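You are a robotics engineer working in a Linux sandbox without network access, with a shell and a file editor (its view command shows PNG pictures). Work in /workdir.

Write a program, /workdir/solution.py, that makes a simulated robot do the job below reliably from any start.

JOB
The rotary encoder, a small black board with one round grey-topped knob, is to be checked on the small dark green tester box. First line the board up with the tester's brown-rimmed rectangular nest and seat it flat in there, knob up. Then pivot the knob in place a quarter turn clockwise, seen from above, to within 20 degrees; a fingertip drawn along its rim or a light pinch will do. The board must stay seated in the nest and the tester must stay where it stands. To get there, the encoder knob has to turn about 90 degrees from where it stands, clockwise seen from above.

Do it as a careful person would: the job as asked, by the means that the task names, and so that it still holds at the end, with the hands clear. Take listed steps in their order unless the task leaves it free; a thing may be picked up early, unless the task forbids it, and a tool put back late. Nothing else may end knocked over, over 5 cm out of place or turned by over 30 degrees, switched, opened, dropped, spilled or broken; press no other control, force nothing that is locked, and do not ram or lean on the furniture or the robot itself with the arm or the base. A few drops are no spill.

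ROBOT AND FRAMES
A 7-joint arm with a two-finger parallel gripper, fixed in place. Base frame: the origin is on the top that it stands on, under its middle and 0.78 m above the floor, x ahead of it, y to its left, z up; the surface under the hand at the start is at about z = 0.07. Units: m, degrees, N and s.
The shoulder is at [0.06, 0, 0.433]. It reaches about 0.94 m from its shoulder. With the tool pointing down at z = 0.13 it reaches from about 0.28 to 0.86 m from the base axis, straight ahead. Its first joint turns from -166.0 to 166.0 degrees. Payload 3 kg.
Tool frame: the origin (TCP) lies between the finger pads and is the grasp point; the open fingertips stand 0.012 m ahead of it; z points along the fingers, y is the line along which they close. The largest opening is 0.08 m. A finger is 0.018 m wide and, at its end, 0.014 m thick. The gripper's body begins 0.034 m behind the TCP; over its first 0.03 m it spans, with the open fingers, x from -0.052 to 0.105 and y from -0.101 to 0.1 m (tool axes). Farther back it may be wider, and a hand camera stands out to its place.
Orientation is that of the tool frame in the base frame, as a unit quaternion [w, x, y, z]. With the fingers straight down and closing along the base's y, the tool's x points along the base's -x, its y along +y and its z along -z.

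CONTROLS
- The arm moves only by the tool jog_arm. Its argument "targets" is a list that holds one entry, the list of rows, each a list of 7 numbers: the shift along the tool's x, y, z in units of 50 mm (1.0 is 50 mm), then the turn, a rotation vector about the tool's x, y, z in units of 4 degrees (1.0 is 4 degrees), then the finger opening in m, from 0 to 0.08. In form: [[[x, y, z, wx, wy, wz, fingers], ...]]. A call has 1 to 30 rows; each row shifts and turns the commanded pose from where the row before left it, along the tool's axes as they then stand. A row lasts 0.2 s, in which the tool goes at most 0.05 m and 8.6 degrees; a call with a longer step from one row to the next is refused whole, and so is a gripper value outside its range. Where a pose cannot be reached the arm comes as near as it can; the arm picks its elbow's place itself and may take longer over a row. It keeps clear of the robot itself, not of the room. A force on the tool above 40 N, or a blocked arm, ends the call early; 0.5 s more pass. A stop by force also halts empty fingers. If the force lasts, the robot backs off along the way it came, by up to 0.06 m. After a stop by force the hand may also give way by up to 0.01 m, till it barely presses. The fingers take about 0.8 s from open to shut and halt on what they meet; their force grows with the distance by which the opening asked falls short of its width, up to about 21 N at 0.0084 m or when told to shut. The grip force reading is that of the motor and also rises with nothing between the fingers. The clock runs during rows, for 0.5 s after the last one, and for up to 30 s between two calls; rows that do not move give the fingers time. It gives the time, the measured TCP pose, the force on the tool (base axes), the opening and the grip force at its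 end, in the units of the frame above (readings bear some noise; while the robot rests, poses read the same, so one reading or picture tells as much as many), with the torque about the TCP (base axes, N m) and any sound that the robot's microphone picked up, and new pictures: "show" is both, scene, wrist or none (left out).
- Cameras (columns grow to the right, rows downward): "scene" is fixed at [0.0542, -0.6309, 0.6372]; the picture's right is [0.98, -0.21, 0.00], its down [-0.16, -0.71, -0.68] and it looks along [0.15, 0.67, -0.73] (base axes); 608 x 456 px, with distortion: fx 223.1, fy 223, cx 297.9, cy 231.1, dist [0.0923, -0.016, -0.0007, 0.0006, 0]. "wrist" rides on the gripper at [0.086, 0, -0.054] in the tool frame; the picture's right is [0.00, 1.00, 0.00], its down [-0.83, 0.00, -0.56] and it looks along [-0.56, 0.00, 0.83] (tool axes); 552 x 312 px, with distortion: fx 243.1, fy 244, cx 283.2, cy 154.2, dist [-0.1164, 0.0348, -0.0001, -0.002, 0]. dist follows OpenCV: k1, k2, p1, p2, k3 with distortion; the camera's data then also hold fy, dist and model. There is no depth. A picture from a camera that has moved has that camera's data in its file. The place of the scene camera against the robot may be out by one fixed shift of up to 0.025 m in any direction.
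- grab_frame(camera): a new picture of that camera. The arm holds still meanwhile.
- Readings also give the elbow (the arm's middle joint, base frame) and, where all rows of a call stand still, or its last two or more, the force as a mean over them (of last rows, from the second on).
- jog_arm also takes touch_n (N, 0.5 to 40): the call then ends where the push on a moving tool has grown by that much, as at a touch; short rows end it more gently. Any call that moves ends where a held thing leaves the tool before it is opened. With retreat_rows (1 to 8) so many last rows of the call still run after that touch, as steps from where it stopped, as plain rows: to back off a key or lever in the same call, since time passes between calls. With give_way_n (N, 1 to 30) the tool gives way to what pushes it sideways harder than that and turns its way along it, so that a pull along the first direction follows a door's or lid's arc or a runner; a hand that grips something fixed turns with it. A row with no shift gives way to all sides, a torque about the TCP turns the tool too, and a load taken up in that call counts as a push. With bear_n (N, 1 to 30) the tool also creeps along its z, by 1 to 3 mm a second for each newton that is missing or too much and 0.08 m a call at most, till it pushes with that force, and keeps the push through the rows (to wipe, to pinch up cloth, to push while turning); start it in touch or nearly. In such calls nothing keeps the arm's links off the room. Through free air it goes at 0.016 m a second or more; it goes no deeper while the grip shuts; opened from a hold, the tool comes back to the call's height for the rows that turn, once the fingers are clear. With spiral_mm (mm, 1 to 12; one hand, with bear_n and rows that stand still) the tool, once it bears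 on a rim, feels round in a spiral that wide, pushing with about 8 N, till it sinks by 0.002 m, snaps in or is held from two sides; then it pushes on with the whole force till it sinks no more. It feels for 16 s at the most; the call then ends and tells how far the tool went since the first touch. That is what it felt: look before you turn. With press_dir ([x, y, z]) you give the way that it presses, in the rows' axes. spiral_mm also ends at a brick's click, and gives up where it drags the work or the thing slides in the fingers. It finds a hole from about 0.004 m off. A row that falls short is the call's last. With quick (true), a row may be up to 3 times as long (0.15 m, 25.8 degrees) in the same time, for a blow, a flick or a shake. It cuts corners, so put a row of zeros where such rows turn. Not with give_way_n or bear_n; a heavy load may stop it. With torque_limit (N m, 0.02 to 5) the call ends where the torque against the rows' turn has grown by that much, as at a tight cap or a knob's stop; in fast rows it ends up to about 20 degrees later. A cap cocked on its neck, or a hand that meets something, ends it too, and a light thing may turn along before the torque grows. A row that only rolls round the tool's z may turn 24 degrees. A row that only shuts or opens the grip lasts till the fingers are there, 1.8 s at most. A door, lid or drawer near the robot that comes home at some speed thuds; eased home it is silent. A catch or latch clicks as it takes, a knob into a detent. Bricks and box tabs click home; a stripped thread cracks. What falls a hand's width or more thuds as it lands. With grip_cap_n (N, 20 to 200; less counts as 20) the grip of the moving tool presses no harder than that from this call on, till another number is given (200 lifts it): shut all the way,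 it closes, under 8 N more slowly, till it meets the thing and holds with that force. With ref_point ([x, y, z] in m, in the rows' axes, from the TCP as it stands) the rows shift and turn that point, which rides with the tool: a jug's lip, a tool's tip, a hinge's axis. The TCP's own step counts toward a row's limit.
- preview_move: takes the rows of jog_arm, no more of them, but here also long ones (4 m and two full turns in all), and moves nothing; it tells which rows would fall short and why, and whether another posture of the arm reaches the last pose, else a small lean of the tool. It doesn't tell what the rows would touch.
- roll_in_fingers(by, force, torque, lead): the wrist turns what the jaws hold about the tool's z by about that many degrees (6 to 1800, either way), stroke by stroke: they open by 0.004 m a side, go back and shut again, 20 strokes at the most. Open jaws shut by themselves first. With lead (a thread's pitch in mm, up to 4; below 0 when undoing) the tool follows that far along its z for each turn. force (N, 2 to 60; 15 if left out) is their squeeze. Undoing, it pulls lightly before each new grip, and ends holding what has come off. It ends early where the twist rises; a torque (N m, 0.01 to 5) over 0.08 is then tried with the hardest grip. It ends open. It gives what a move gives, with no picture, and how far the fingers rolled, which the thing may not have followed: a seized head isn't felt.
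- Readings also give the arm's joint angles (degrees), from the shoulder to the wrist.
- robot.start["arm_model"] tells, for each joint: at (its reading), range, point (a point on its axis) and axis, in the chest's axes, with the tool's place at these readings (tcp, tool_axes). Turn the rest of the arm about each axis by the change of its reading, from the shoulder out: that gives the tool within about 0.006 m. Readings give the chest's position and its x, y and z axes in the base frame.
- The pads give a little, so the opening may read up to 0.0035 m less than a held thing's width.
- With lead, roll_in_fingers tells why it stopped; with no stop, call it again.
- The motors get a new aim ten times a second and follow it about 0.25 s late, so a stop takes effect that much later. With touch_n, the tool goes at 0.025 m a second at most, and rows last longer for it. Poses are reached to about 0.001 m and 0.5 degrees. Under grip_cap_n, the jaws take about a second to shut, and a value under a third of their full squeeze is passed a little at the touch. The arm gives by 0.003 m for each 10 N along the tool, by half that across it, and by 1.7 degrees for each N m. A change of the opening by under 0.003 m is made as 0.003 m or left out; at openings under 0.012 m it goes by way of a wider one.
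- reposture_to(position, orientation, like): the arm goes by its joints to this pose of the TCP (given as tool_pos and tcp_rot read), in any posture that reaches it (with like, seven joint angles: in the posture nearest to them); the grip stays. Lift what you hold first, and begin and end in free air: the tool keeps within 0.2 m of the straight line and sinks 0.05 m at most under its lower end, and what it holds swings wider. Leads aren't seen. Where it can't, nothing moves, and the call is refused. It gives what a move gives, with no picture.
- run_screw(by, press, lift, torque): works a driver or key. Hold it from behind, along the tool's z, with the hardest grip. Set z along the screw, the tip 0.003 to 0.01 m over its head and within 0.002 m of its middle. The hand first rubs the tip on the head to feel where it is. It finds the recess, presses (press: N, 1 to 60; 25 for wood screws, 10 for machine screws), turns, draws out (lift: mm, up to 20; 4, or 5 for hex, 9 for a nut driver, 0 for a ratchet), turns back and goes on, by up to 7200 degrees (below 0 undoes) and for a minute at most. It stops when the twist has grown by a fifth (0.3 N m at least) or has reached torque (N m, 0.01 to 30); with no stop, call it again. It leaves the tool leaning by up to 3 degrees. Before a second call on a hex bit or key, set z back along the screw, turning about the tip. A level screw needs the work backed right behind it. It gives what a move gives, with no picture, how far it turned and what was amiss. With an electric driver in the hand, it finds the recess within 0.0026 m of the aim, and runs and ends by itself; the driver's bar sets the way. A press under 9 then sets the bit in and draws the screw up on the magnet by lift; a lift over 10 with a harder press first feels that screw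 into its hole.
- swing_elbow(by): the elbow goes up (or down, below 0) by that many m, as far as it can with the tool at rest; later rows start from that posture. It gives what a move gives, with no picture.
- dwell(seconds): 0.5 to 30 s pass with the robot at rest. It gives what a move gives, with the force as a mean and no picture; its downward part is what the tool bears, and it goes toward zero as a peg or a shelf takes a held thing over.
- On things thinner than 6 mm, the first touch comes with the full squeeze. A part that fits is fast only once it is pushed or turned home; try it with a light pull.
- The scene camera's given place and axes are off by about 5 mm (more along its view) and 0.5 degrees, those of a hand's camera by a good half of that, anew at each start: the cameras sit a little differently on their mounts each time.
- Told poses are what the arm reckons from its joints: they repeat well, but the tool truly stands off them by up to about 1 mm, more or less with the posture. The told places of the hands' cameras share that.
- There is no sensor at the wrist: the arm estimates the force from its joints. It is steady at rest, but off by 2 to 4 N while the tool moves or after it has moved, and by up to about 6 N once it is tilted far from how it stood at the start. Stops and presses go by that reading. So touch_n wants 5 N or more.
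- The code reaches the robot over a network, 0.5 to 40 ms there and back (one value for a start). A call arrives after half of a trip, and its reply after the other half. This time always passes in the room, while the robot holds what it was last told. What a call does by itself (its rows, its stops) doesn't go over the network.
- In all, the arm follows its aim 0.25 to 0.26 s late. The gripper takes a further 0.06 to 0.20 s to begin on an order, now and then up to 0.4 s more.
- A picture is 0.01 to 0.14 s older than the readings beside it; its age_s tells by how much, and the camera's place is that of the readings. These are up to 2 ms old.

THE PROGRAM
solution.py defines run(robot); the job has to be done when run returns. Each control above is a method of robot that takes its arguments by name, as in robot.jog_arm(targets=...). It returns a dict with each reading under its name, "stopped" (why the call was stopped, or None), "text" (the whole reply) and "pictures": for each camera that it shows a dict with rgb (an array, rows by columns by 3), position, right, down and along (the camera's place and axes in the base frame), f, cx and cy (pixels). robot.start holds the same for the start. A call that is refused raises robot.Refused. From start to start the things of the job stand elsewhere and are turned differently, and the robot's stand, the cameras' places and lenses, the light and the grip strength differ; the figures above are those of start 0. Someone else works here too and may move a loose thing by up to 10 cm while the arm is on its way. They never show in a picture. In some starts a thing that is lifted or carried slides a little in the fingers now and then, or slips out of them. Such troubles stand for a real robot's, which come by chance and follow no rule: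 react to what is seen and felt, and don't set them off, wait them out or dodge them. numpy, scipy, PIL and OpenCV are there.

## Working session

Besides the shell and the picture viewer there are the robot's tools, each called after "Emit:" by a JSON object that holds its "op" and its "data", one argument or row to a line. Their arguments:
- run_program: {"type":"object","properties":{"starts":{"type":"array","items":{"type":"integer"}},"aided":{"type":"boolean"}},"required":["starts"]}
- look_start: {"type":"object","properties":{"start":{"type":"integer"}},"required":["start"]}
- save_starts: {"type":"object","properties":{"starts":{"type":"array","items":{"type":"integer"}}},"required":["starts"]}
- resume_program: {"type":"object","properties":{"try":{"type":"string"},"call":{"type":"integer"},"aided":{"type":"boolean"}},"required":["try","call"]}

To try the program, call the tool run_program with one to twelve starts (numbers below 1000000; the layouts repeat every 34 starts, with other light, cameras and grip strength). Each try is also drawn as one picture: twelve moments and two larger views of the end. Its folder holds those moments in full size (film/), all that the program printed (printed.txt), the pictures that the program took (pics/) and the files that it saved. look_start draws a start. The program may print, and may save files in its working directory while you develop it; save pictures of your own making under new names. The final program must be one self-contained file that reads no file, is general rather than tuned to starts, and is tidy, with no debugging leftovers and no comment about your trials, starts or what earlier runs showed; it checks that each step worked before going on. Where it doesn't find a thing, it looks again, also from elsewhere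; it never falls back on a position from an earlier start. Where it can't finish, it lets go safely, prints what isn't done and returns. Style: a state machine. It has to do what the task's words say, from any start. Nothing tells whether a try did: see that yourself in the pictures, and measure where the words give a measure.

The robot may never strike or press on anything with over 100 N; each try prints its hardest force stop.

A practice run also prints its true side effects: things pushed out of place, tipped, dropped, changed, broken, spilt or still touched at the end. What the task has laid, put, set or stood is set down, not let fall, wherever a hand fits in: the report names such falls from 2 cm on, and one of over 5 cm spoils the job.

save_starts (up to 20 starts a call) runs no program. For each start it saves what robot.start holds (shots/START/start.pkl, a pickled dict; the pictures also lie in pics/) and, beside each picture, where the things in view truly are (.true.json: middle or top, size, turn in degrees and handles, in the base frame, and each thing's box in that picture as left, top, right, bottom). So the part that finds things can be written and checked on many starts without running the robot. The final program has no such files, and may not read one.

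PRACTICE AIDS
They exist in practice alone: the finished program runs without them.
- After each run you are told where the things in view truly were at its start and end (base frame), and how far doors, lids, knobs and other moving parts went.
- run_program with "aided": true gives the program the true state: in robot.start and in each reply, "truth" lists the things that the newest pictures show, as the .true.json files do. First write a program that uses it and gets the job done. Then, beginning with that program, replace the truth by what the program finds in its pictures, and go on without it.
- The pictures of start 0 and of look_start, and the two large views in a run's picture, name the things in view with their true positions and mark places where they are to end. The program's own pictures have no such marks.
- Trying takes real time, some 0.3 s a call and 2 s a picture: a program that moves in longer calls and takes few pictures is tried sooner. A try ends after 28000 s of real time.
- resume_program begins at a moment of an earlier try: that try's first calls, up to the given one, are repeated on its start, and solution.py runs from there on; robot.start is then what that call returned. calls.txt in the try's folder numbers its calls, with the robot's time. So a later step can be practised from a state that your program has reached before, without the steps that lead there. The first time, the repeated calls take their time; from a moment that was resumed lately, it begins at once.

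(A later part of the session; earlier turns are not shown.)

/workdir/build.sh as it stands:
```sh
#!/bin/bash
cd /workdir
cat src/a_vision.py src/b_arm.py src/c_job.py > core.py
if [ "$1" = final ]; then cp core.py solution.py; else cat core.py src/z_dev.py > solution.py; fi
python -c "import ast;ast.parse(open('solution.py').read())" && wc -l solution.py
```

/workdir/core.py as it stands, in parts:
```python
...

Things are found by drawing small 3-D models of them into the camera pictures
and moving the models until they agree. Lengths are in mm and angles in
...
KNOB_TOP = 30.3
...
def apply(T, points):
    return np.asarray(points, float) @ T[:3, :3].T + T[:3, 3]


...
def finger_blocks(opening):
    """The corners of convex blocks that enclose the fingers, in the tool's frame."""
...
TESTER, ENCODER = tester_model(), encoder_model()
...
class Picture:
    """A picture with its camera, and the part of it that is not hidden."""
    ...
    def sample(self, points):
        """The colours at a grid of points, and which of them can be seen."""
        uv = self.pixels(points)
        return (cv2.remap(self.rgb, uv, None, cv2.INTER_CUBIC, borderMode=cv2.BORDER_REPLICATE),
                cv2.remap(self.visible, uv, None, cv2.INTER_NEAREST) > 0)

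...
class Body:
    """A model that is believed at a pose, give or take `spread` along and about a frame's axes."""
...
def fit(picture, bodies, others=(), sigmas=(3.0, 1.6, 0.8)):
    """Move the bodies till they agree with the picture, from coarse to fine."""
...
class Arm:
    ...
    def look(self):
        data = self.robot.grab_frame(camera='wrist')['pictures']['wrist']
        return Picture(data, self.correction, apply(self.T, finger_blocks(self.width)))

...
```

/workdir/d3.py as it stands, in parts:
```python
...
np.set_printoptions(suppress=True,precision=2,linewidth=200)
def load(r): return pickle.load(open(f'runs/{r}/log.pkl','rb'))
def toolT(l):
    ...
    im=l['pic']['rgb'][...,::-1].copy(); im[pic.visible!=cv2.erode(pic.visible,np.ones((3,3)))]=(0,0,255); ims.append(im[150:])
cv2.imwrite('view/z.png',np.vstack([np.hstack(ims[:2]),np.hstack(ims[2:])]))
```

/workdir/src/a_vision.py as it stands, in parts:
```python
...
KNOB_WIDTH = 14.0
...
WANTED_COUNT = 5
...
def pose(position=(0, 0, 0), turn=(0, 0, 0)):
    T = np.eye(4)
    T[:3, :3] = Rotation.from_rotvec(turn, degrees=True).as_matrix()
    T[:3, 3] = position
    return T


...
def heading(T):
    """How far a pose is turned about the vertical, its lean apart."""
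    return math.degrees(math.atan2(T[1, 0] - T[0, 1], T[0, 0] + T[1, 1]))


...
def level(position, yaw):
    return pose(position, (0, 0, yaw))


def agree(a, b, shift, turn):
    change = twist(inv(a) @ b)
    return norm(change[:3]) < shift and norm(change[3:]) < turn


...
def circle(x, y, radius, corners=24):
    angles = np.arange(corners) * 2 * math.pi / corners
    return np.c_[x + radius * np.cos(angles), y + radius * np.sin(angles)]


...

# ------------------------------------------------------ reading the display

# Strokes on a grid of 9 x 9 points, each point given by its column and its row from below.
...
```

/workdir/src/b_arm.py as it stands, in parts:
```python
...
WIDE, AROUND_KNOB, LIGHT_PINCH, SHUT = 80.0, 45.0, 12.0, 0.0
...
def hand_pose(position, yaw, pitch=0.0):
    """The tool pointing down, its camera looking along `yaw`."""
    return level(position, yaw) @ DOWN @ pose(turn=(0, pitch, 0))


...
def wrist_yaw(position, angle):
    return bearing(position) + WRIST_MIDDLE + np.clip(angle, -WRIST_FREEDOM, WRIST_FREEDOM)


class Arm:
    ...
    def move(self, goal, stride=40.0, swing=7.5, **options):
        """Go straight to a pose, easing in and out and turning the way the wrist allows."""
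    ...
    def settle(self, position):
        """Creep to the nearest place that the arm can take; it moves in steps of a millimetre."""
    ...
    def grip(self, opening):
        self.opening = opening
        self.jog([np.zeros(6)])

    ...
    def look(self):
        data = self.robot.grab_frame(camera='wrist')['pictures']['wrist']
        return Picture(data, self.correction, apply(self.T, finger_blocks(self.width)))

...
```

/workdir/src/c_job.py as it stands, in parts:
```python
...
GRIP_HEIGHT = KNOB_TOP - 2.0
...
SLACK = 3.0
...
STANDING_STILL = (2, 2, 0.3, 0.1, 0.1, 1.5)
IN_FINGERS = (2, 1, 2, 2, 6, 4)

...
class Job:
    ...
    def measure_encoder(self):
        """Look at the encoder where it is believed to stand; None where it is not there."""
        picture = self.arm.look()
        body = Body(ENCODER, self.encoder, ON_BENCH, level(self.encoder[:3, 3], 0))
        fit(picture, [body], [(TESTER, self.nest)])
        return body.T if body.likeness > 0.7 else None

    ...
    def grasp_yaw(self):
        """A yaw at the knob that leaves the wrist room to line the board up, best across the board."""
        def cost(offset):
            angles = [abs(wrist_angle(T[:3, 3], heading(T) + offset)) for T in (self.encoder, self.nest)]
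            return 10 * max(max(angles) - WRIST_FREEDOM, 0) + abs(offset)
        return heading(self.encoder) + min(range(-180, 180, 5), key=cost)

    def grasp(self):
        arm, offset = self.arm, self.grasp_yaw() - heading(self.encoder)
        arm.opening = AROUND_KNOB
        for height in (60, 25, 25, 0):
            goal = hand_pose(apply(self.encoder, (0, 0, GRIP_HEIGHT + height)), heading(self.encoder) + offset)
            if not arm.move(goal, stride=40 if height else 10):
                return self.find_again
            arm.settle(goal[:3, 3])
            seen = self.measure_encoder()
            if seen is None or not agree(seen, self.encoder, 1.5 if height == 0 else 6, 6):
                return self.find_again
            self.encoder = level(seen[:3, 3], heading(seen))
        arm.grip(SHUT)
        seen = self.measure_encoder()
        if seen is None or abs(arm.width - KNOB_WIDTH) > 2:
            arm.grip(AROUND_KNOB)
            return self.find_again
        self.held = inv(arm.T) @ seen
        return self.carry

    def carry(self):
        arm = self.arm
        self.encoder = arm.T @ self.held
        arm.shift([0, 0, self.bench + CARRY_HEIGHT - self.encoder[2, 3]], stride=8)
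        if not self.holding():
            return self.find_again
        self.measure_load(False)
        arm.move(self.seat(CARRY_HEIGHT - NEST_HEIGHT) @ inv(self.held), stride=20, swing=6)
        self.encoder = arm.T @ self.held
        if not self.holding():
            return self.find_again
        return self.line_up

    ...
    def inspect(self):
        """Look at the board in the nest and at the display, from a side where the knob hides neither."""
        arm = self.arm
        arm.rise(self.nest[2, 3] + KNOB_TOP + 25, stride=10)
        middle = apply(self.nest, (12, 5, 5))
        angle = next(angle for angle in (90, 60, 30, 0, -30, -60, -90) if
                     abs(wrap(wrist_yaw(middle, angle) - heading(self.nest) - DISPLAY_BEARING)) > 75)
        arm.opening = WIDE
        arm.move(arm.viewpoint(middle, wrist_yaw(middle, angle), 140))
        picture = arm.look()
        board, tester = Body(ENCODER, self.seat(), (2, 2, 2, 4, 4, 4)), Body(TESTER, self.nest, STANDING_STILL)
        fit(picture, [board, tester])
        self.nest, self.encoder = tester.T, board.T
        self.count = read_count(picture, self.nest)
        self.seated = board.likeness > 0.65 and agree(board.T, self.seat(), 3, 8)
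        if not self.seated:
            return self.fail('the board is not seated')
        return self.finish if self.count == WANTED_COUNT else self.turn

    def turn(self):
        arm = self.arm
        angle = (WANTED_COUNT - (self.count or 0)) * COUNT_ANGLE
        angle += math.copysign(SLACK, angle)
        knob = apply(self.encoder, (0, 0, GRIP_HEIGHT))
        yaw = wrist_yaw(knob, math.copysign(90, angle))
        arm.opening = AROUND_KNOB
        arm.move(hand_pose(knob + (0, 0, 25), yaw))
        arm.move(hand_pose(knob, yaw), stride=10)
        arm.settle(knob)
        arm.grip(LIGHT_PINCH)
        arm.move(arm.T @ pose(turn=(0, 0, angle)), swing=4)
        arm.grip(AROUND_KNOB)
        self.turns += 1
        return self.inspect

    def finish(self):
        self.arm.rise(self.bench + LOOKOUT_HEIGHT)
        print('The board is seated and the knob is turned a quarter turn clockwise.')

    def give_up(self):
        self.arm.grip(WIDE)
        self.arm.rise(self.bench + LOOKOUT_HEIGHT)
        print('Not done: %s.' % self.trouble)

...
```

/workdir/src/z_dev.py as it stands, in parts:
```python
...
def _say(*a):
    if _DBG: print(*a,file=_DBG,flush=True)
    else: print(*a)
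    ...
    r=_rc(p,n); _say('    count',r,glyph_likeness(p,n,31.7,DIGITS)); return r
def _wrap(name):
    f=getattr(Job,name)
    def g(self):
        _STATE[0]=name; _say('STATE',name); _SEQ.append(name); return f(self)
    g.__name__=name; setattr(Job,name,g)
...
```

```bash
cd /workdir && cut -c1-210 runs/007_start0/dbg.txt; echo; sed -n '/STATE carry/,$p' runs/007_start3/dbg.txt | cut -c1-230
```

```text
STATE find_tester
  #1 pic scene true enc [0.167, -0.462, 0.077] -14.0 0 knob [0.166, -0.465, 0.093] 0.0 nest [0.349, -0.462, 0.09] -45.0
    sight [(0.11, 342, -471), (0.3, 874, -285), (0.32, 654, -358), (0.36, 35, -512)]
  #2 jog_arm t 4.1 p [ 396.8 -278.4  404. ] F [0.5, -0.7, -0.3] w 0.08 0.1 j7 64.6 el 0.7569  
  #3 pic wrist true enc [0.167, -0.462, 0.077] -14.0 0 knob [0.166, -0.465, 0.093] 0.0 nest [0.349, -0.462, 0.09] -45.0
    sight [(0.12, 348, -459), (0.22, 820, -348), (0.33, 577, -389), (0.5, 260, -223)]
  #4 jog_arm t 7.1 p [ 334.1 -442.8  187. ] F [1.2, 0.1, 0.4] w 0.08 0.2 j7 -24.3 el 0.6951  
  #5 pic wrist true enc [0.167, -0.462, 0.077] -14.0 0 knob [0.166, -0.465, 0.093] 0.0 nest [0.349, -0.462, 0.09] -45.0
    sight [(0.23, 347, -458), (0.61, 527, -302), (0.72, 319, -594), (0.83, 191, -456)]
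    fit T like 0.91 at [ 349.76 -460.34   87.87] yaw -45.3 tilt 0.2 shift [ 2.42 -2.71 -2.13 -0.13 -0.12 -0.33];
    fit T like 0.40 at [ 378.91 -489.74   87.17] yaw 134.6 tilt 1.5 shift [ 2.38 -2.69 -2.83 -1.51 -0.06 -0.42];
    fit T like 0.32 at [ 379.68 -461.2    57.3 ] yaw -134.9 tilt 1.6 shift [ 10.7  -12.12 -32.7   -0.32  -1.54  15.08];
STATE calibrate
  #6 jog_arm t 10.3 p [ 364.9 -485.3  145.4] F [-0.7, -0.5, 0.6] w 0.08 0.1 j7 8.1 el 0.642  
  #7 pic wrist true enc [0.167, -0.462, 0.077] -14.0 0 knob [0.166, -0.465, 0.093] 0.0 nest [0.349, -0.462, 0.09] -45.0
    fit T like 0.91 at [ 350.11 -460.96   87.39] yaw -45.4 tilt 0.3 shift [ 0.69 -0.19 -0.48  0.26  0.36 -0.09];
    cal [-0.02  1.41 -2.09 -0.11 -0.01 -0.01] [ 350.08 -461.22   89.93    0.      0.    -45.42] 0.15
  #8 jog_arm t 13.6 p [ 386.  -491.3  149.6] F [-1.0, 1.1, 1.3] w 0.08 0.1 j7 -28.4 el 0.6052  
  #9 pic wrist true enc [0.167, -0.462, 0.077] -14.0 0 knob [0.166, -0.465, 0.093] 0.0 nest [0.349, -0.462, 0.09] -45.0
    fit T like 0.94 at [ 350.31 -460.45   89.76] yaw -45.3 tilt 0.0 shift [-0.39  0.7  -0.17  0.01 -0.03  0.07];
    cal [-0.6   0.88 -2.43 -0.1   0.   -0.  ] [ 349.5  -460.57   89.93    0.      0.    -45.38] 0.17
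  #10 jog_arm t 16.5 p [ 375.5 -474.7  144.5] F [1.2, -0.7, -0.1] w 0.08 0.1 j7 -72.8 el 0.657  
  #11 pic wrist true enc [0.167, -0.462, 0.077] -14.0 0 knob [0.166, -0.465, 0.093] 0.0 nest [0.349, -0.462, 0.09] -45.0
    fit T like 0.92 at [ 349.51 -460.5    89.9 ] yaw -45.3 tilt 0.1 shift [-0.05  0.05 -0.04  0.05 -0.1   0.09];
    cal [-0.68  0.94 -2.47 -0.06  0.03 -0.  ] [ 349.46 -460.54   89.95    0.      0.    -45.34] 0.22
  #12 jog_arm t 20.9 p [ 365.3 -466.6  141.9] F [1.0, -1.4, 0.3] w 0.08 0.0 j7 -144.1 el 0.662  
  #13 pic wrist true enc [0.167, -0.462, 0.077] -14.0 0 knob [0.166, -0.465, 0.093] 0.0 nest [0.349, -0.462, 0.09] -45.0
    fit T like 0.91 at [ 349.25 -460.92   90.07] yaw -45.3 tilt 0.5 shift [ 0.13 -0.42  0.12  0.34  0.39 -0.01];
    cal [-0.78  1.25 -2.4   0.04  0.01  0.01] [ 349.43 -460.7    89.96    0.      0.    -45.37] 0.58
STATE find_encoder
  #14 jog_arm t 23.6 p [ 364.5 -466.3  260.9] F [0.6, -0.4, 0.0] w 0.08 0.0 j7 -146.7 el 0.7151  
  #15 pic scene true enc [0.167, -0.462, 0.077] -14.0 0 knob [0.166, -0.465, 0.093] 0.0 nest [0.349, -0.462, 0.09] -45.0
    sight [(0.34, 161, -474), (0.47, 489, -449), (0.57, 451, -500), (0.58, 180, -190)]
  #16 jog_arm t 30.6 p [ 349.8 -461.8  260.7] F [1.6, 0.1, 0.4] w 0.08 0.1 j7 50.7 el 0.7179  
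  #17 pic wrist true enc [0.167, -0.462, 0.077] -14.0 0 knob [0.166, -0.465, 0.093] 0.0 nest [0.349, -0.462, 0.09] -45.0
    sight [(0.21, 166, -464), (0.64, 464, -456), (0.66, 483, -440), (0.7, 509, -534)]
  #18 jog_arm t 33.5 p [ 156.9 -444.4  184.9] F [1.9, -0.5, 0.2] w 0.08 0.0 j7 -19.4 el 0.7197  
  #19 pic wrist true enc [0.167, -0.462, 0.077] -14.0 0 knob [0.166, -0.465, 0.093] 0.0 nest [0.349, -0.462, 0.09] -45.0
    sight [(0.35, 166, -465), (0.64, 145, -424), (0.67, 331, -485), (0.93, 322, -449)]
    fit E like 0.85 at [ 165.97 -464.74   70.08] yaw -14.4 tilt 0.6 shift [ 0.07 -0.07  0.12  0.59  0.19  0.55];
    fit E like 0.63 at [ 167.43 -467.2    66.17] yaw -49.2 tilt 0.9 shift [ 0.06 -2.31 -3.79  0.74 -0.48 10.8 ];
    fit E like 0.68 at [ 165.7  -465.52   68.34] yaw 81.3 tilt 2.0 shift [ 0.29  0.06 -1.61  0.85  1.81 -8.69];
STATE grasp
  #20 jog_arm t 36.5 p [ 167.2 -465.3  158.5] F [-0.4, 1.6, 1.0] w 0.0449 0.0 j7 -66.8 el 0.7011  
  #21 jog_arm t 37.2 p [ 166.  -464.9  158.8] F [0.1, 1.4, 1.0] w 0.0449 0.0 j7 -66.8 el 0.7011  
  #22 jog_arm t 37.9 p [ 166.  -466.1  158.6] F [0.2, 1.5, 0.6] w 0.0449 0.0 j7 -66.9 el 0.7009  
  #23 pic wrist true enc [0.167, -0.462, 0.077] -14.0 0 knob [0.166, -0.465, 0.093] 0.0 nest [0.349, -0.462, 0.09] -45.0
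    fit E like 0.87 at [ 166.17 -464.58   70.23] yaw -14.6 tilt 0.5 shift [ 0.19  0.16  0.15 -0.16  0.04 -0.15];
  #24 jog_arm t 39.0 p [ 166.1 -464.6  123.8] F [0.5, -0.3, -0.2] w 0.0449 0.1 j7 -68.8 el 0.6811  
  #25 pic wrist true enc [0.167, -0.462, 0.077] -14.0 0 knob [0.166, -0.465, 0.093] 0.0 nest [0.349, -0.462, 0.09] -45.0
    fit E like 0.86 at [ 165.61 -464.21   70.47] yaw -13.7 tilt 0.1 shift [-0.55  0.37  0.24  0.08  0.06  0.88];
  #26 jog_arm t 40.2 p [ 166.1 -464.3  123.7] F [0.4, -0.1, 0.0] w 0.0449 0.0 j7 -69.2 el 0.6811  
  #27 pic wrist true enc [0.167, -0.462, 0.077] -14.0 0 knob [0.166, -0.465, 0.093] 0.0 nest [0.349, -0.462, 0.09] -45.0
    fit E like 0.88 at [ 165.71 -464.25   70.52] yaw -14.4 tilt 0.0 shift [ 0.09 -0.04  0.05  0.01  0.03 -0.68];
  #28 jog_arm t 41.6 p [ 166.1 -464.2   98.7] F [0.1, -0.7, 0.6] w 0.0449 0.1 j7 -69.8 el 0.665  
  #29 pic wrist true enc [0.167, -0.462, 0.077] -14.0 0 knob [0.166, -0.465, 0.093] 0.0 nest [0.349, -0.462, 0.09] -45.0
    fit E like 0.87 at [ 165.41 -464.29   70.39] yaw -14.3 tilt 0.1 shift [-0.3  -0.04 -0.13  0.09 -0.03  0.14];
  #30 jog_arm t 43.0 p [ 166.  -463.7   98.7] F [0.2, -0.7, 0.1] w 0.0139 20.9 j7 -70.0 el 0.665  
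  #31 pic wrist true enc [0.167, -0.46, 0.077] -14.0 0 knob [0.166, -0.464, 0.093] 0.0 nest [0.349, -0.462, 0.09] -45.0
    fit E like 0.83 at [ 165.37 -462.41   70.35] yaw -14.6 tilt 0.2 shift [-0.03  1.88 -0.04  0.21  0.05 -0.31];
STATE carry
  #32 jog_arm t 44.7 p [ 165.5 -463.6  132.9] F [0.1, -0.4, -0.9] w 0.0139 20.8 j7 -69.1 el 0.6871  
  #33 pic wrist true enc [0.166, -0.46, 0.112] -14.0 0 knob [0.165, -0.463, 0.127] 0.0 nest [0.349, -0.462, 0.09] -45.0
    fit E like 0.83 at [ 166.82 -462.82  103.4 ] yaw -13.3 tilt 0.9 shift [-1.73 -0.29  1.15 -0.57 -0.6  -1.35];
  #34 jog_arm t 47.7 p [ 346.2 -463.3  133.1] F [-1.0, -0.6, 0.4] w 0.0139 20.7 j7 -21.7 el 0.6602  
STATE line_up
  #35 pic wrist true enc [0.348, -0.461, 0.112] -46.0 1 knob [0.346, -0.463, 0.127] 0.0 nest [0.349, -0.462, 0.09] -45.0
    fit E like 0.78 at [ 346.93 -463.36  103.55] yaw -45.8 tilt 0.4 shift [ 0.08 -0.16  0.02 -0.02  0.53  0.54]; T like 0.86 at [ 348.96 -460.67   89.98] yaw -45.3 tilt 0.0 shift [-0.35 -0.31  0.03  0.   -0.04 
      board in nest [ 0.52 -0.13 13.56 -0.07  0.43 -0.44]
  #36 jog_arm t 49.1 p [ 346.  -462.8  126.5] F [0.1, -0.6, 1.7] w 0.0139 20.9 j7 -22.0 el 0.6558  
  #37 pic wrist true enc [0.348, -0.461, 0.105] -46.0 1 knob [0.346, -0.463, 0.121] 0.0 nest [0.349, -0.462, 0.09] -45.0
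    fit E like 0.77 at [ 346.63 -463.04   97.07] yaw -45.7 tilt 0.4 shift [-0.04 -0.29 -0.12 -0.19 -0.05 -0.03]; T like 0.79 at [ 348.7  -460.79   89.99] yaw -45.3 tilt 0.1 shift [-0.09 -0.27  0.    0.01 -0.03 
      board in nest [ 0.18  0.15  7.09  0.11  0.41 -0.41]
STATE lower
  #38 jog_arm t 51.0 p [ 346.  -463.   119.2] F [0.4, 0.0, 1.5] w 0.0139 20.7 j7 -22.2 el 0.6519  
  #39 pic wrist true enc [0.348, -0.461, 0.098] -45.0 1 knob [0.346, -0.463, 0.114] 0.8 nest [0.349, -0.462, 0.09] -45.0
    fit E like 0.79 at [ 346.77 -462.45   89.64] yaw -46.5 tilt 0.5 shift [ 0.55  0.48  0.14 -0.35 -0.13  0.75]; T like 0.77 at [ 348.77 -460.35   89.73] yaw -45.4 tilt 0.1 shift [-0.26  0.36 -0.26 -0.   -0.02 
      board in nest [ 0.15  0.3  -0.06  0.46  0.29 -1.07]
  #40 jog_arm t 52.5 p [ 345.9 -463.   119.3] F [0.0, -0.1, 1.5] w 0.0449 0.0 j7 -22.8 el 0.652  
STATE inspect
  #41 jog_arm t 53.6 p [ 345.7 -462.6  145.1] F [1.6, 0.0, -0.5] w 0.0449 0.2 j7 -21.9 el 0.6681  
  #42 jog_arm t 58.0 p [ 361.6 -458.3  153.9] F [-0.1, -0.3, 0.0] w 0.08 0.0 j7 -133.3 el 0.6701  
  #43 pic wrist true enc [0.349, -0.461, 0.097] -45.0 0 knob [0.346, -0.463, 0.113] 0.8 nest [0.349, -0.462, 0.09] -45.0
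    fit E like 0.79 at [ 346.86 -461.66   90.25] yaw -44.5 tilt 0.5 shift [-0.41  0.92  0.53 -0.04  0.6   0.89]; T like 0.88 at [ 349.31 -460.63   90.08] yaw -45.5 tilt 0.1 shift [ 0.58  0.19  0.35  0.06  0.02 
      board in nest [-1.04  0.73  0.18 -0.1   0.58  0.95]
    count 0 [0.94 0.56 0.47 0.53 0.53 0.61 0.79 0.39 0.71 0.79]
STATE turn
  #44 jog_arm t 59.4 p [ 347.  -461.3  143.4] F [0.4, -0.1, 0.0] w 0.0449 0.0 j7 -134.3 el 0.666  
  #45 jog_arm t 60.7 p [ 347.2 -462.5  118.9] F [-0.1, 0.2, -0.1] w 0.0449 0.1 j7 -133.0 el 0.651  
  #46 jog_arm t 61.5 p [ 347.1 -462.6  119.1] F [-0.1, 0.1, 0.0] w 0.0449 0.0 j7 -133.0 el 0.651  
  #47 jog_arm t 62.2 p [ 347.3 -461.7  119.2] F [0.2, 0.0, -0.5] w 0.0449 0.0 j7 -132.9 el 0.6521  
  #48 jog_arm t 62.9 p [ 347.2 -461.5  118. ] F [0.2, -0.1, 0.1] w 0.0449 0.0 j7 -132.9 el 0.6511  
  #49 jog_arm t 68.4 p [ 347.2 -461.5  118.1] F [0.2, -0.1, 0.3] w 0.0145 5.3 j7 -132.9 el 0.6511  
  #50 jog_arm t 73.9 p [ 346.9 -461.7  118.1] F [0.8, -0.1, -0.3] w 0.0145 5.6 j7 -57.8 el 0.6529  
  #51 jog_arm t 75.0 p [ 346.9 -461.7  118.1] F [0.6, -0.1, -0.7] w 0.0444 0.0 j7 -57.8 el 0.6529  
STATE inspect
  #52 jog_arm t 76.2 p [ 347.  -460.5  145.7] F [0.7, -0.7, -1.5] w 0.0444 0.1 j7 -57.2 el 0.6699  
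  #53 jog_arm t 79.5 p [ 362.1 -459.3  154.7] F [-0.1, -0.2, 0.0] w 0.0795 0.1 j7 -134.5 el 0.6711  
  #54 pic wrist true enc [0.348, -0.459, 0.097] -46.0 0 knob [0.345, -0.461, 0.113] 92.4 nest [0.348, -0.46, 0.09] -46.0
    fit E like 0.79 at [ 345.74 -460.07   90.44] yaw -45.6 tilt 0.6 shift [-2.91  1.05  0.37 -0.24  0.59 -0.09]; T like 0.87 at [ 348.28 -459.28   90.1 ] yaw -46.0 tilt 0.1 shift [-1.68  0.21  0.02  0.05  0.03 
      board in nest [-1.22  0.82  0.34 -0.3   0.57  0.48]
    count 5 [0.65 0.53 0.43 0.66 0.41 0.9  0.81 0.26 0.76 0.66]
STATE finish
  #55 jog_arm t 82.0 p [ 361.5 -458.7  259.6] F [0.0, 0.3, -0.3] w 0.0795 0.1 j7 -139.0 el 0.717  

STATE carry
  #35 jog_arm t 47.8 p [ 406.3 -171.9  132.7] F [-0.8, 0.3, -1.2] w 0.0141 29.5 j7 61.2 el 0.7111  
  #36 pic wrist true enc [0.408, -0.175, 0.111] -136.0 0 knob [0.406, -0.172, 0.127] -0.0 nest [0.635, 0.02, 0.09] 0.0
    fit E like 0.79 at [ 407.66 -172.8   103.29] yaw -136.1 tilt 1.2 shift [-0.6  -0.87  0.35 -0.72  0.67 -0.36];
  #37 jog_arm t 53.4 p [636.6  14.7 134.9] F [-1.5, -0.9, -1.2] w 0.0141 28.2 j7 -27.2 el 0.6332  
STATE line_up
  #38 pic wrist true enc [0.638, 0.019, 0.113] -1.0 2 knob [0.637, 0.015, 0.129] -0.0 nest [0.635, 0.02, 0.09] 0.0
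    fit E like 0.84 at [638.57  14.57 106.38] yaw -1.1 tilt 1.9 shift [ 1.1  -1.71 -0.85  1.16 -0.69  0.34]; T like 0.86 at [636.67  19.53  90.15] yaw -0.3 tilt 0.0 shift [-0.21 -0.22 -0.07 -0.01 -0.04  0.13];
      board in nest [ 1.98 -1.75 16.24  0.28 -1.86 -0.75]
  #39 jog_arm t 55.2 p [636.2  16.  126. ] F [-0.7, 1.0, 0.7] w 0.0141 29.1 j7 -28.4 el 0.626  
  #40 pic wrist true enc [0.636, 0.02, 0.104] 0.0 1 knob [0.636, 0.017, 0.12] -0.0 nest [0.635, 0.02, 0.09] 0.0
    fit E like 0.83 at [637.22  15.68  97.19] yaw -0.3 tilt 0.6 shift [-0.2  -0.2   0.24 -0.05  0.14  0.16]; T like 0.79 at [636.55  19.47  90.01] yaw -0.4 tilt 0.1 shift [-0.12 -0.06 -0.14 -0.   -0.03 -0.04];
      board in nest [ 0.7  -0.59  7.16 -0.26  0.64  0.12]
  #41 jog_arm t 56.6 p [635.2  17.4 126. ] F [-0.4, 0.6, 0.0] w 0.0141 29.0 j7 -28.3 el 0.626  
  #42 pic wrist true enc [0.635, 0.021, 0.104] 0.0 1 knob [0.635, 0.018, 0.119] -0.0 nest [0.635, 0.02, 0.09] 0.0
    fit E like 0.85 at [635.73  17.16  96.91] yaw -0.3 tilt 0.7 shift [0.15 0.47 0.28 0.11 0.04 0.03]; T like 0.79 at [636.48  19.81  89.98] yaw -0.3 tilt 0.1 shift [-0.07  0.34 -0.04 -0.   -0.02  0.04];
      board in nest [-0.72  0.54  6.91 -0.41  0.7   0.05]
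  #43 jog_arm t 58.1 p [636.1  16.4 125.4] F [-0.6, -0.1, -1.6] w 0.0141 29.3 j7 -28.4 el 0.626  
  #44 pic wrist true enc [0.636, 0.02, 0.103] 0.0 1 knob [0.636, 0.017, 0.119] -0.0 nest [0.635, 0.02, 0.09] 0.0
    fit E like 0.83 at [637.14  15.91  96.84] yaw -0.6 tilt 0.6 shift [ 0.03 -0.24 -0.52  0.63 -0.25  0.34]; T like 0.79 at [636.7   19.62  89.97] yaw -0.4 tilt 0.1 shift [ 0.23 -0.19 -0.01  0.01 -0.02 -0.05];
      board in nest [ 0.49 -0.51  6.84 -0.58  0.06 -0.25]
STATE lower
  #45 jog_arm t 60.6 p [635.7  16.1 119.8] F [-0.9, 1.3, 1.6] w 0.0141 28.7 j7 -28.1 el 0.622  stopped in row 5: the force on the tool changed by as much as was asked; the commanded pose now lies on the row's line, as far along as
  #46 pic wrist true enc [0.636, 0.02, 0.098] 0.0 1 knob [0.636, 0.017, 0.113] 0.0 nest [0.635, 0.02, 0.09] 0.0
    fit E like 0.84 at [637.13  16.83  90.25] yaw -0.8 tilt 1.0 shift [-1.33 -0.2   0.97 -1.17  0.19  0.2 ]; T like 0.76 at [636.59  19.65  89.95] yaw -0.4 tilt 0.1 shift [-0.11  0.03 -0.02  0.02 -0.   -0.02];
      board in nest [ 0.58  0.39  0.3  -0.08  1.15 -0.43]
  #47 jog_arm t 62.1 p [635.7  16.  119.7] F [-0.7, 1.0, 0.8] w 0.0451 0.0 j7 -28.1 el 0.622  
STATE inspect
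  #48 jog_arm t 63.2 p [635.6  16.5 144.6] F [0.5, 0.9, -1.8] w 0.0451 0.1 j7 -29.6 el 0.638  
  #49 jog_arm t 66.3 p [646.2  27.7 156.8] F [-1.8, 0.5, -0.3] w 0.08 0.1 j7 -107.7 el 0.616  
  #50 pic wrist true enc [0.636, 0.02, 0.097] 0.0 0 knob [0.636, 0.017, 0.113] 0.1 nest [0.635, 0.02, 0.09] 0.0
    fit E like 0.83 at [636.68  17.02  90.51] yaw -0.2 tilt 0.3 shift [ 0.11  0.57  0.56 -0.13  0.38  0.23]; T like 0.90 at [636.61  19.99  90.38] yaw -0.6 tilt 0.2 shift [ 0.02  0.34  0.43  0.07 -0.01 -0.16];
      board in nest [ 0.08  0.23  0.12 -0.2   0.39  0.39]
    count 0 [0.95 0.56 0.47 0.53 0.54 0.61 0.8  0.4  0.72 0.79]
STATE turn
  #51 jog_arm t 67.9 p [636.6  16.7 144.3] F [1.2, 0.2, 1.3] w 0.0451 0.0 j7 -107.3 el 0.614  
  #52 jog_arm t 69.2 p [636.9  17.5 118.7] F [-0.7, 0.8, 1.6] w 0.0451 0.0 j7 -105.6 el 0.5989  
  #53 jog_arm t 70.7 p [637.   17.5 118.7] F [-0.5, 0.7, 1.5] w 0.0144 16.4 j7 -105.5 el 0.5989  
  #54 jog_arm t 76.3 p [637.2  17.2 118.9] F [-0.8, 0.6, -0.1] w 0.0144 15.8 j7 -22.0 el 0.6243  
  #55 jog_arm t 77.4 p [637.2  17.2 118.9] F [-0.3, 0.7, -0.2] w 0.0454 0.0 j7 -22.0 el 0.6243  
STATE inspect
  #56 jog_arm t 78.5 p [636.4  17.5 145.1] F [-0.2, -0.2, -2.0] w 0.0454 0.1 j7 -23.4 el 0.6399  
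  #57 jog_arm t 81.9 p [646.6  28.2 156.5] F [0.7, 0.5, -0.1] w 0.08 0.0 j7 -108.2 el 0.6158  
  #58 pic wrist true enc [0.638, 0.021, 0.097] 0.0 0 knob [0.638, 0.018, 0.113] 92.8 nest [0.637, 0.02, 0.09] 0.0
    fit E like 0.83 at [639.    18.34  90.41] yaw -0.8 tilt 0.2 shift [ 2.4   1.58  0.03 -0.14  0.3  -0.2 ]; T like 0.90 at [638.75  20.14  90.46] yaw -1.0 tilt 0.2 shift [ 2.14  0.18  0.08  0.05 -0.   -0.41];
      board in nest [ 0.27  1.4  -0.06 -0.18  0.3   0.21]
    count 3 [0.65 0.74 0.65 0.9  0.55 0.67 0.66 0.53 0.78 0.67]
STATE turn
  #59 jog_arm t 83.6 p [639.1  18.8 144. ] F [-1.1, 1.4, 1.0] w 0.0451 0.2 j7 -107.2 el 0.613  
  #60 jog_arm t 85.0 p [638.8  17.7 119.4] F [0.6, 0.6, 1.1] w 0.0451 0.0 j7 -106.1 el 0.596  
  #61 jog_arm t 85.7 p [638.4  18.2 119.2] F [-0.4, 0.2, 0.7] w 0.0451 0.2 j7 -106.0 el 0.596  
  #62 jog_arm t 86.5 p [639.2  18.3 118.8] F [-0.1, -0.4, -1.2] w 0.0451 0.0 j7 -106.0 el 0.596  
  #63 jog_arm t 88.3 p [639.1  18.3 118.7] F [-0.2, -0.4, -1.1] w 0.0144 16.8 j7 -106.0 el 0.596  
  #64 jog_arm t 91.0 p [639.1  18.3 118.7] F [-1.5, 0.8, -0.8] w 0.0144 16.7 j7 -70.8 el 0.6089  
  #65 jog_arm t 92.2 p [639.1  18.2 118.7] F [-0.8, 0.6, -0.7] w 0.0454 0.1 j7 -70.9 el 0.6089  
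STATE inspect
  #66 jog_arm t 93.3 p [639.5  18.6 145.5] F [0.4, 1.0, -2.6] w 0.0454 0.0 j7 -71.8 el 0.6242  
  #67 jog_arm t 95.2 p [648.3  28.  157.1] F [-0.5, -0.4, -1.2] w 0.08 0.2 j7 -108.1 el 0.615  
  #68 pic wrist true enc [0.639, 0.024, 0.097] -1.0 0 knob [0.639, 0.02, 0.113] 129.1 nest [0.638, 0.021, 0.09] -1.0
    fit E like 0.86 at [640.12  20.07  90.64] yaw -0.8 tilt 0.4 shift [ 1.37  3.15  0.18 -0.29  0.45  0.2 ]; T like 0.89 at [639.64  20.17  90.43] yaw -1.2 tilt 0.2 shift [ 0.89  0.04 -0.04  0.04  0.   -0.27];
      board in nest [ 0.46  3.11  0.2  -0.33  0.45  0.48]
    count None [0.26 0.32 0.21 0.22 0.28 0.25 0.3  0.48 0.24 0.27]
STATE give_up
  #69 jog_arm t 96.9 p [648.4  28.  157.2] F [-0.7, -0.3, -1.1] w 0.08 0.1 j7 -108.0 el 0.615  
  #70 jog_arm t 98.6 p [648.6  27.7 261.3] F [-1.8, 0.3, -1.4] w 0.08 0.1 j7 -113.8 el 0.6651  
```

```bash
cd /workdir && cat > dv.py <<'E'
import sys,pickle,json,time,glob,os
exec(open('core.py').read())
np.set_printoptions(suppress=True,precision=2,linewidth=200)
def load(r): return pickle.load(open(f'runs/{r}/log.pkl','rb'))
def tr(l): return {x['name']:x for x in l['reply'].get('truth') or []}
def pics(L): return [(i,l) for i,l in enumerate(L) if l['call']=='grab_frame' and l['kw']['camera']=='wrist']
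def P(l): return Picture(l['reply']['pictures']['wrist'],l['corr'],apply(l['tool'],finger_blocks(l['width'])))
def gm(x): return (255*(np.clip(x,0,255)/255)**0.7).astype(np.uint8)[...,::-1].copy()
def grid(ims,cols,path='view/z.png'):
    h=max(i.shape[0] for i in ims); w=max(i.shape[1] for i in ims)
    ims=[np.pad(i,((0,h-i.shape[0]),(0,w-i.shape[1]),(0,0))) for i in ims]
    while len(ims)%cols: ims.append(ims[0]*0)
    cv2.imwrite(path,np.vstack([np.hstack(ims[k:k+cols]) for k in range(0,len(ims),cols)]))
def label(im,t): cv2.putText(im,str(t),(2,12),0,0.4,(0,255,255)); return im
E
cat > d4.py <<'E'
exec(open('dv.py').read())
ims=[]
for r in sys.argv[1:]:
  for i,l in pics(load(r)):
    if l['state'] not in('grasp','carry','line_up','lower','inspect'): continue
    pic=P(l); T=l['encoder'] if l['state'] in('grasp','inspect') else l['tool']@l['held']
    b=Body(ENCODER,T,(2,2,.5,.5,.5,3)); fit(pic,[b],[(TESTER,l['nest'])])
    x,y=np.meshgrid(np.arange(-9,9,.15),np.arange(9,-9,-.15)); rgb,v=pic.sample(apply(b.T,np.stack([x,y,0*x+KNOB_TOP],-1)))
    ims.append(label(gm(rgb),f"{i} {l['state']}"))
grid(ims,12)
E
python d4.py 007_start0 007_start3
```

```text
(no output)
```

View /workdir/view/z.png

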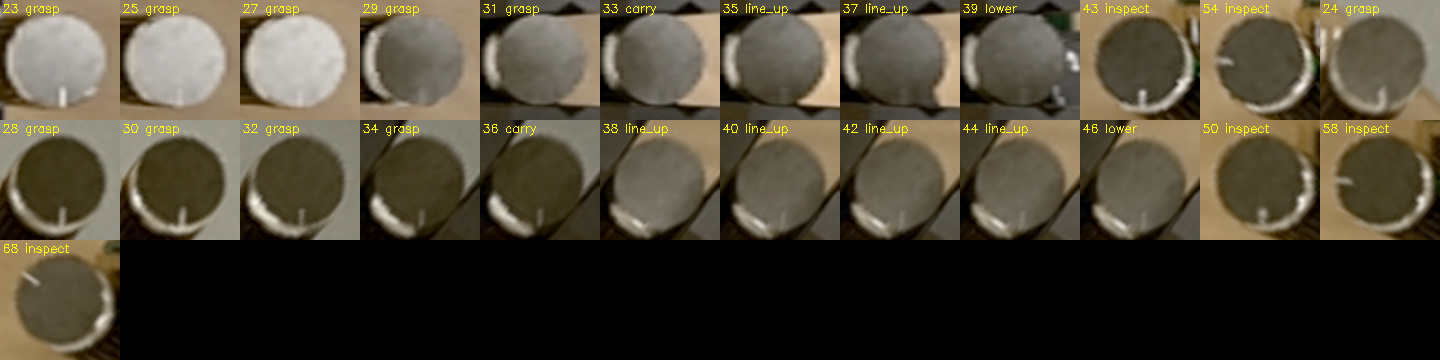

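```bash
cd /workdir && python - <<'E'
s=open('src/a_vision.py').read()
s=s.replace("# ------------------------------------------------------ reading the display\n","""# ------------------------------------------- reading the knob and the display

def pointer_profile(picture, encoder):
    \"\"\"How clearly a thin bright mark stands out at each degree round the knob's cap.\"\"\"
    rings = np.array([circle(0, 0, radius, 360) for radius in (4.3, 4.7, 5.1, 5.5)])
    rgb, valid = picture.sample(apply(encoder, np.dstack([rings, np.full(rings.shape[:2], KNOB_TOP)])))
    light = rgb.mean(-1)
    ridge = light - np.maximum(np.roll(light, 16, 1), np.roll(light, -16, 1))
    return (ridge * valid).mean(0)


def read_pointer(picture, encoder):
    \"\"\"The bearing of the knob's mark on the board, or None where glare hides it.\"\"\"
    profile = pointer_profile(picture, encoder)
    peak = int(profile.argmax())
    rival = np.roll(profile, -peak)[25:-25].max()
    return float(peak) if profile[peak] > 8 + 2.5 * max(rival, 0) else None

""")
open('src/a_vision.py','w').write(s)
s=open('src/c_job.py').read()
s=s.replace("IN_FINGERS = (2, 1, 2, 2, 6, 4)","IN_FINGERS = (0.15, 0.3, 2, 0.5, 2, 3)")
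a=s.index("    def grasp(self):"); b=s.index("    def carry(self):")
s=s[:a]+'''    def grasp(self):
        arm, offset = self.arm, self.grasp_yaw() - heading(self.encoder)
        arm.opening = AROUND_KNOB
        for height, stride, tolerance in ((50, 40, 6), (24, 20, 2), (0, 10, 1.5)):
            goal = hand_pose(apply(self.encoder, (0, 0, GRIP_HEIGHT + height)), heading(self.encoder) + offset)
            if not arm.move(goal, stride):
                return self.find_again
            if height == 0:
                arm.settle(goal[:3, 3])
            seen = self.measure_encoder()
            if seen is None or not agree(seen, self.encoder, tolerance, 5):
                return self.find_again
            self.encoder = level(seen[:3, 3], heading(seen))
        arm.grip(SHUT)
        seen = self.measure_encoder()
        if seen is None or abs(arm.width - KNOB_WIDTH) > 2:
            arm.grip(AROUND_KNOB)
            return self.find_again
        self.held = inv(arm.T) @ seen
        self.jaws = np.array([0, apply(self.held, (0, 0, GRIP_HEIGHT))[1], 0])
        return self.carry

'''+s[b:]
a=s.index("    def turn(self):"); b=s.index("    def finish(self):")
s=s[:a]+'''    def turn(self):
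        arm = self.arm
        angle = 90 + SLACK
        knob = apply(self.encoder, (0, 0, GRIP_HEIGHT))
        yaw = wrist_yaw(knob, math.copysign(90, angle))

        def at_knob(height, turned=0.0):
            return hand_pose(knob + (0, 0, height), yaw - turned) @ pose(-self.jaws)

        arm.opening = AROUND_KNOB
        arm.move(at_knob(25))
        arm.move(at_knob(0), stride=10)
        arm.settle(at_knob(0)[:3, 3])
        arm.look()
        arm.grip(LIGHT_PINCH)
        arm.look()
        for share in (0.5, 1.0):
            arm.move(at_knob(0, share * angle), swing=4)
            arm.look()
        arm.grip(AROUND_KNOB)
        self.turns += 1
        return self.inspect

'''+s[b:]
s=s.replace("return self.finish if self.count == WANTED_COUNT else self.turn","read_pointer(picture, self.encoder)\n        return self.finish if self.turns else self.turn")
open('src/c_job.py','w').write(s)
s=open('src/z_dev.py').read()
s=s.replace("def _wrap(name):","""_rp=read_pointer
def read_pointer(p,n):
    r=_rp(p,n); pr=pointer_profile(p,n); _say('    pointer',r,pr.max().round(1),np.roll(pr,-pr.argmax())[25:-25].max().round(1)); return r
def _wrap(name):""")
open('src/z_dev.py','w').write(s)
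E
./build.sh
```

```text
1040 solution.py
```

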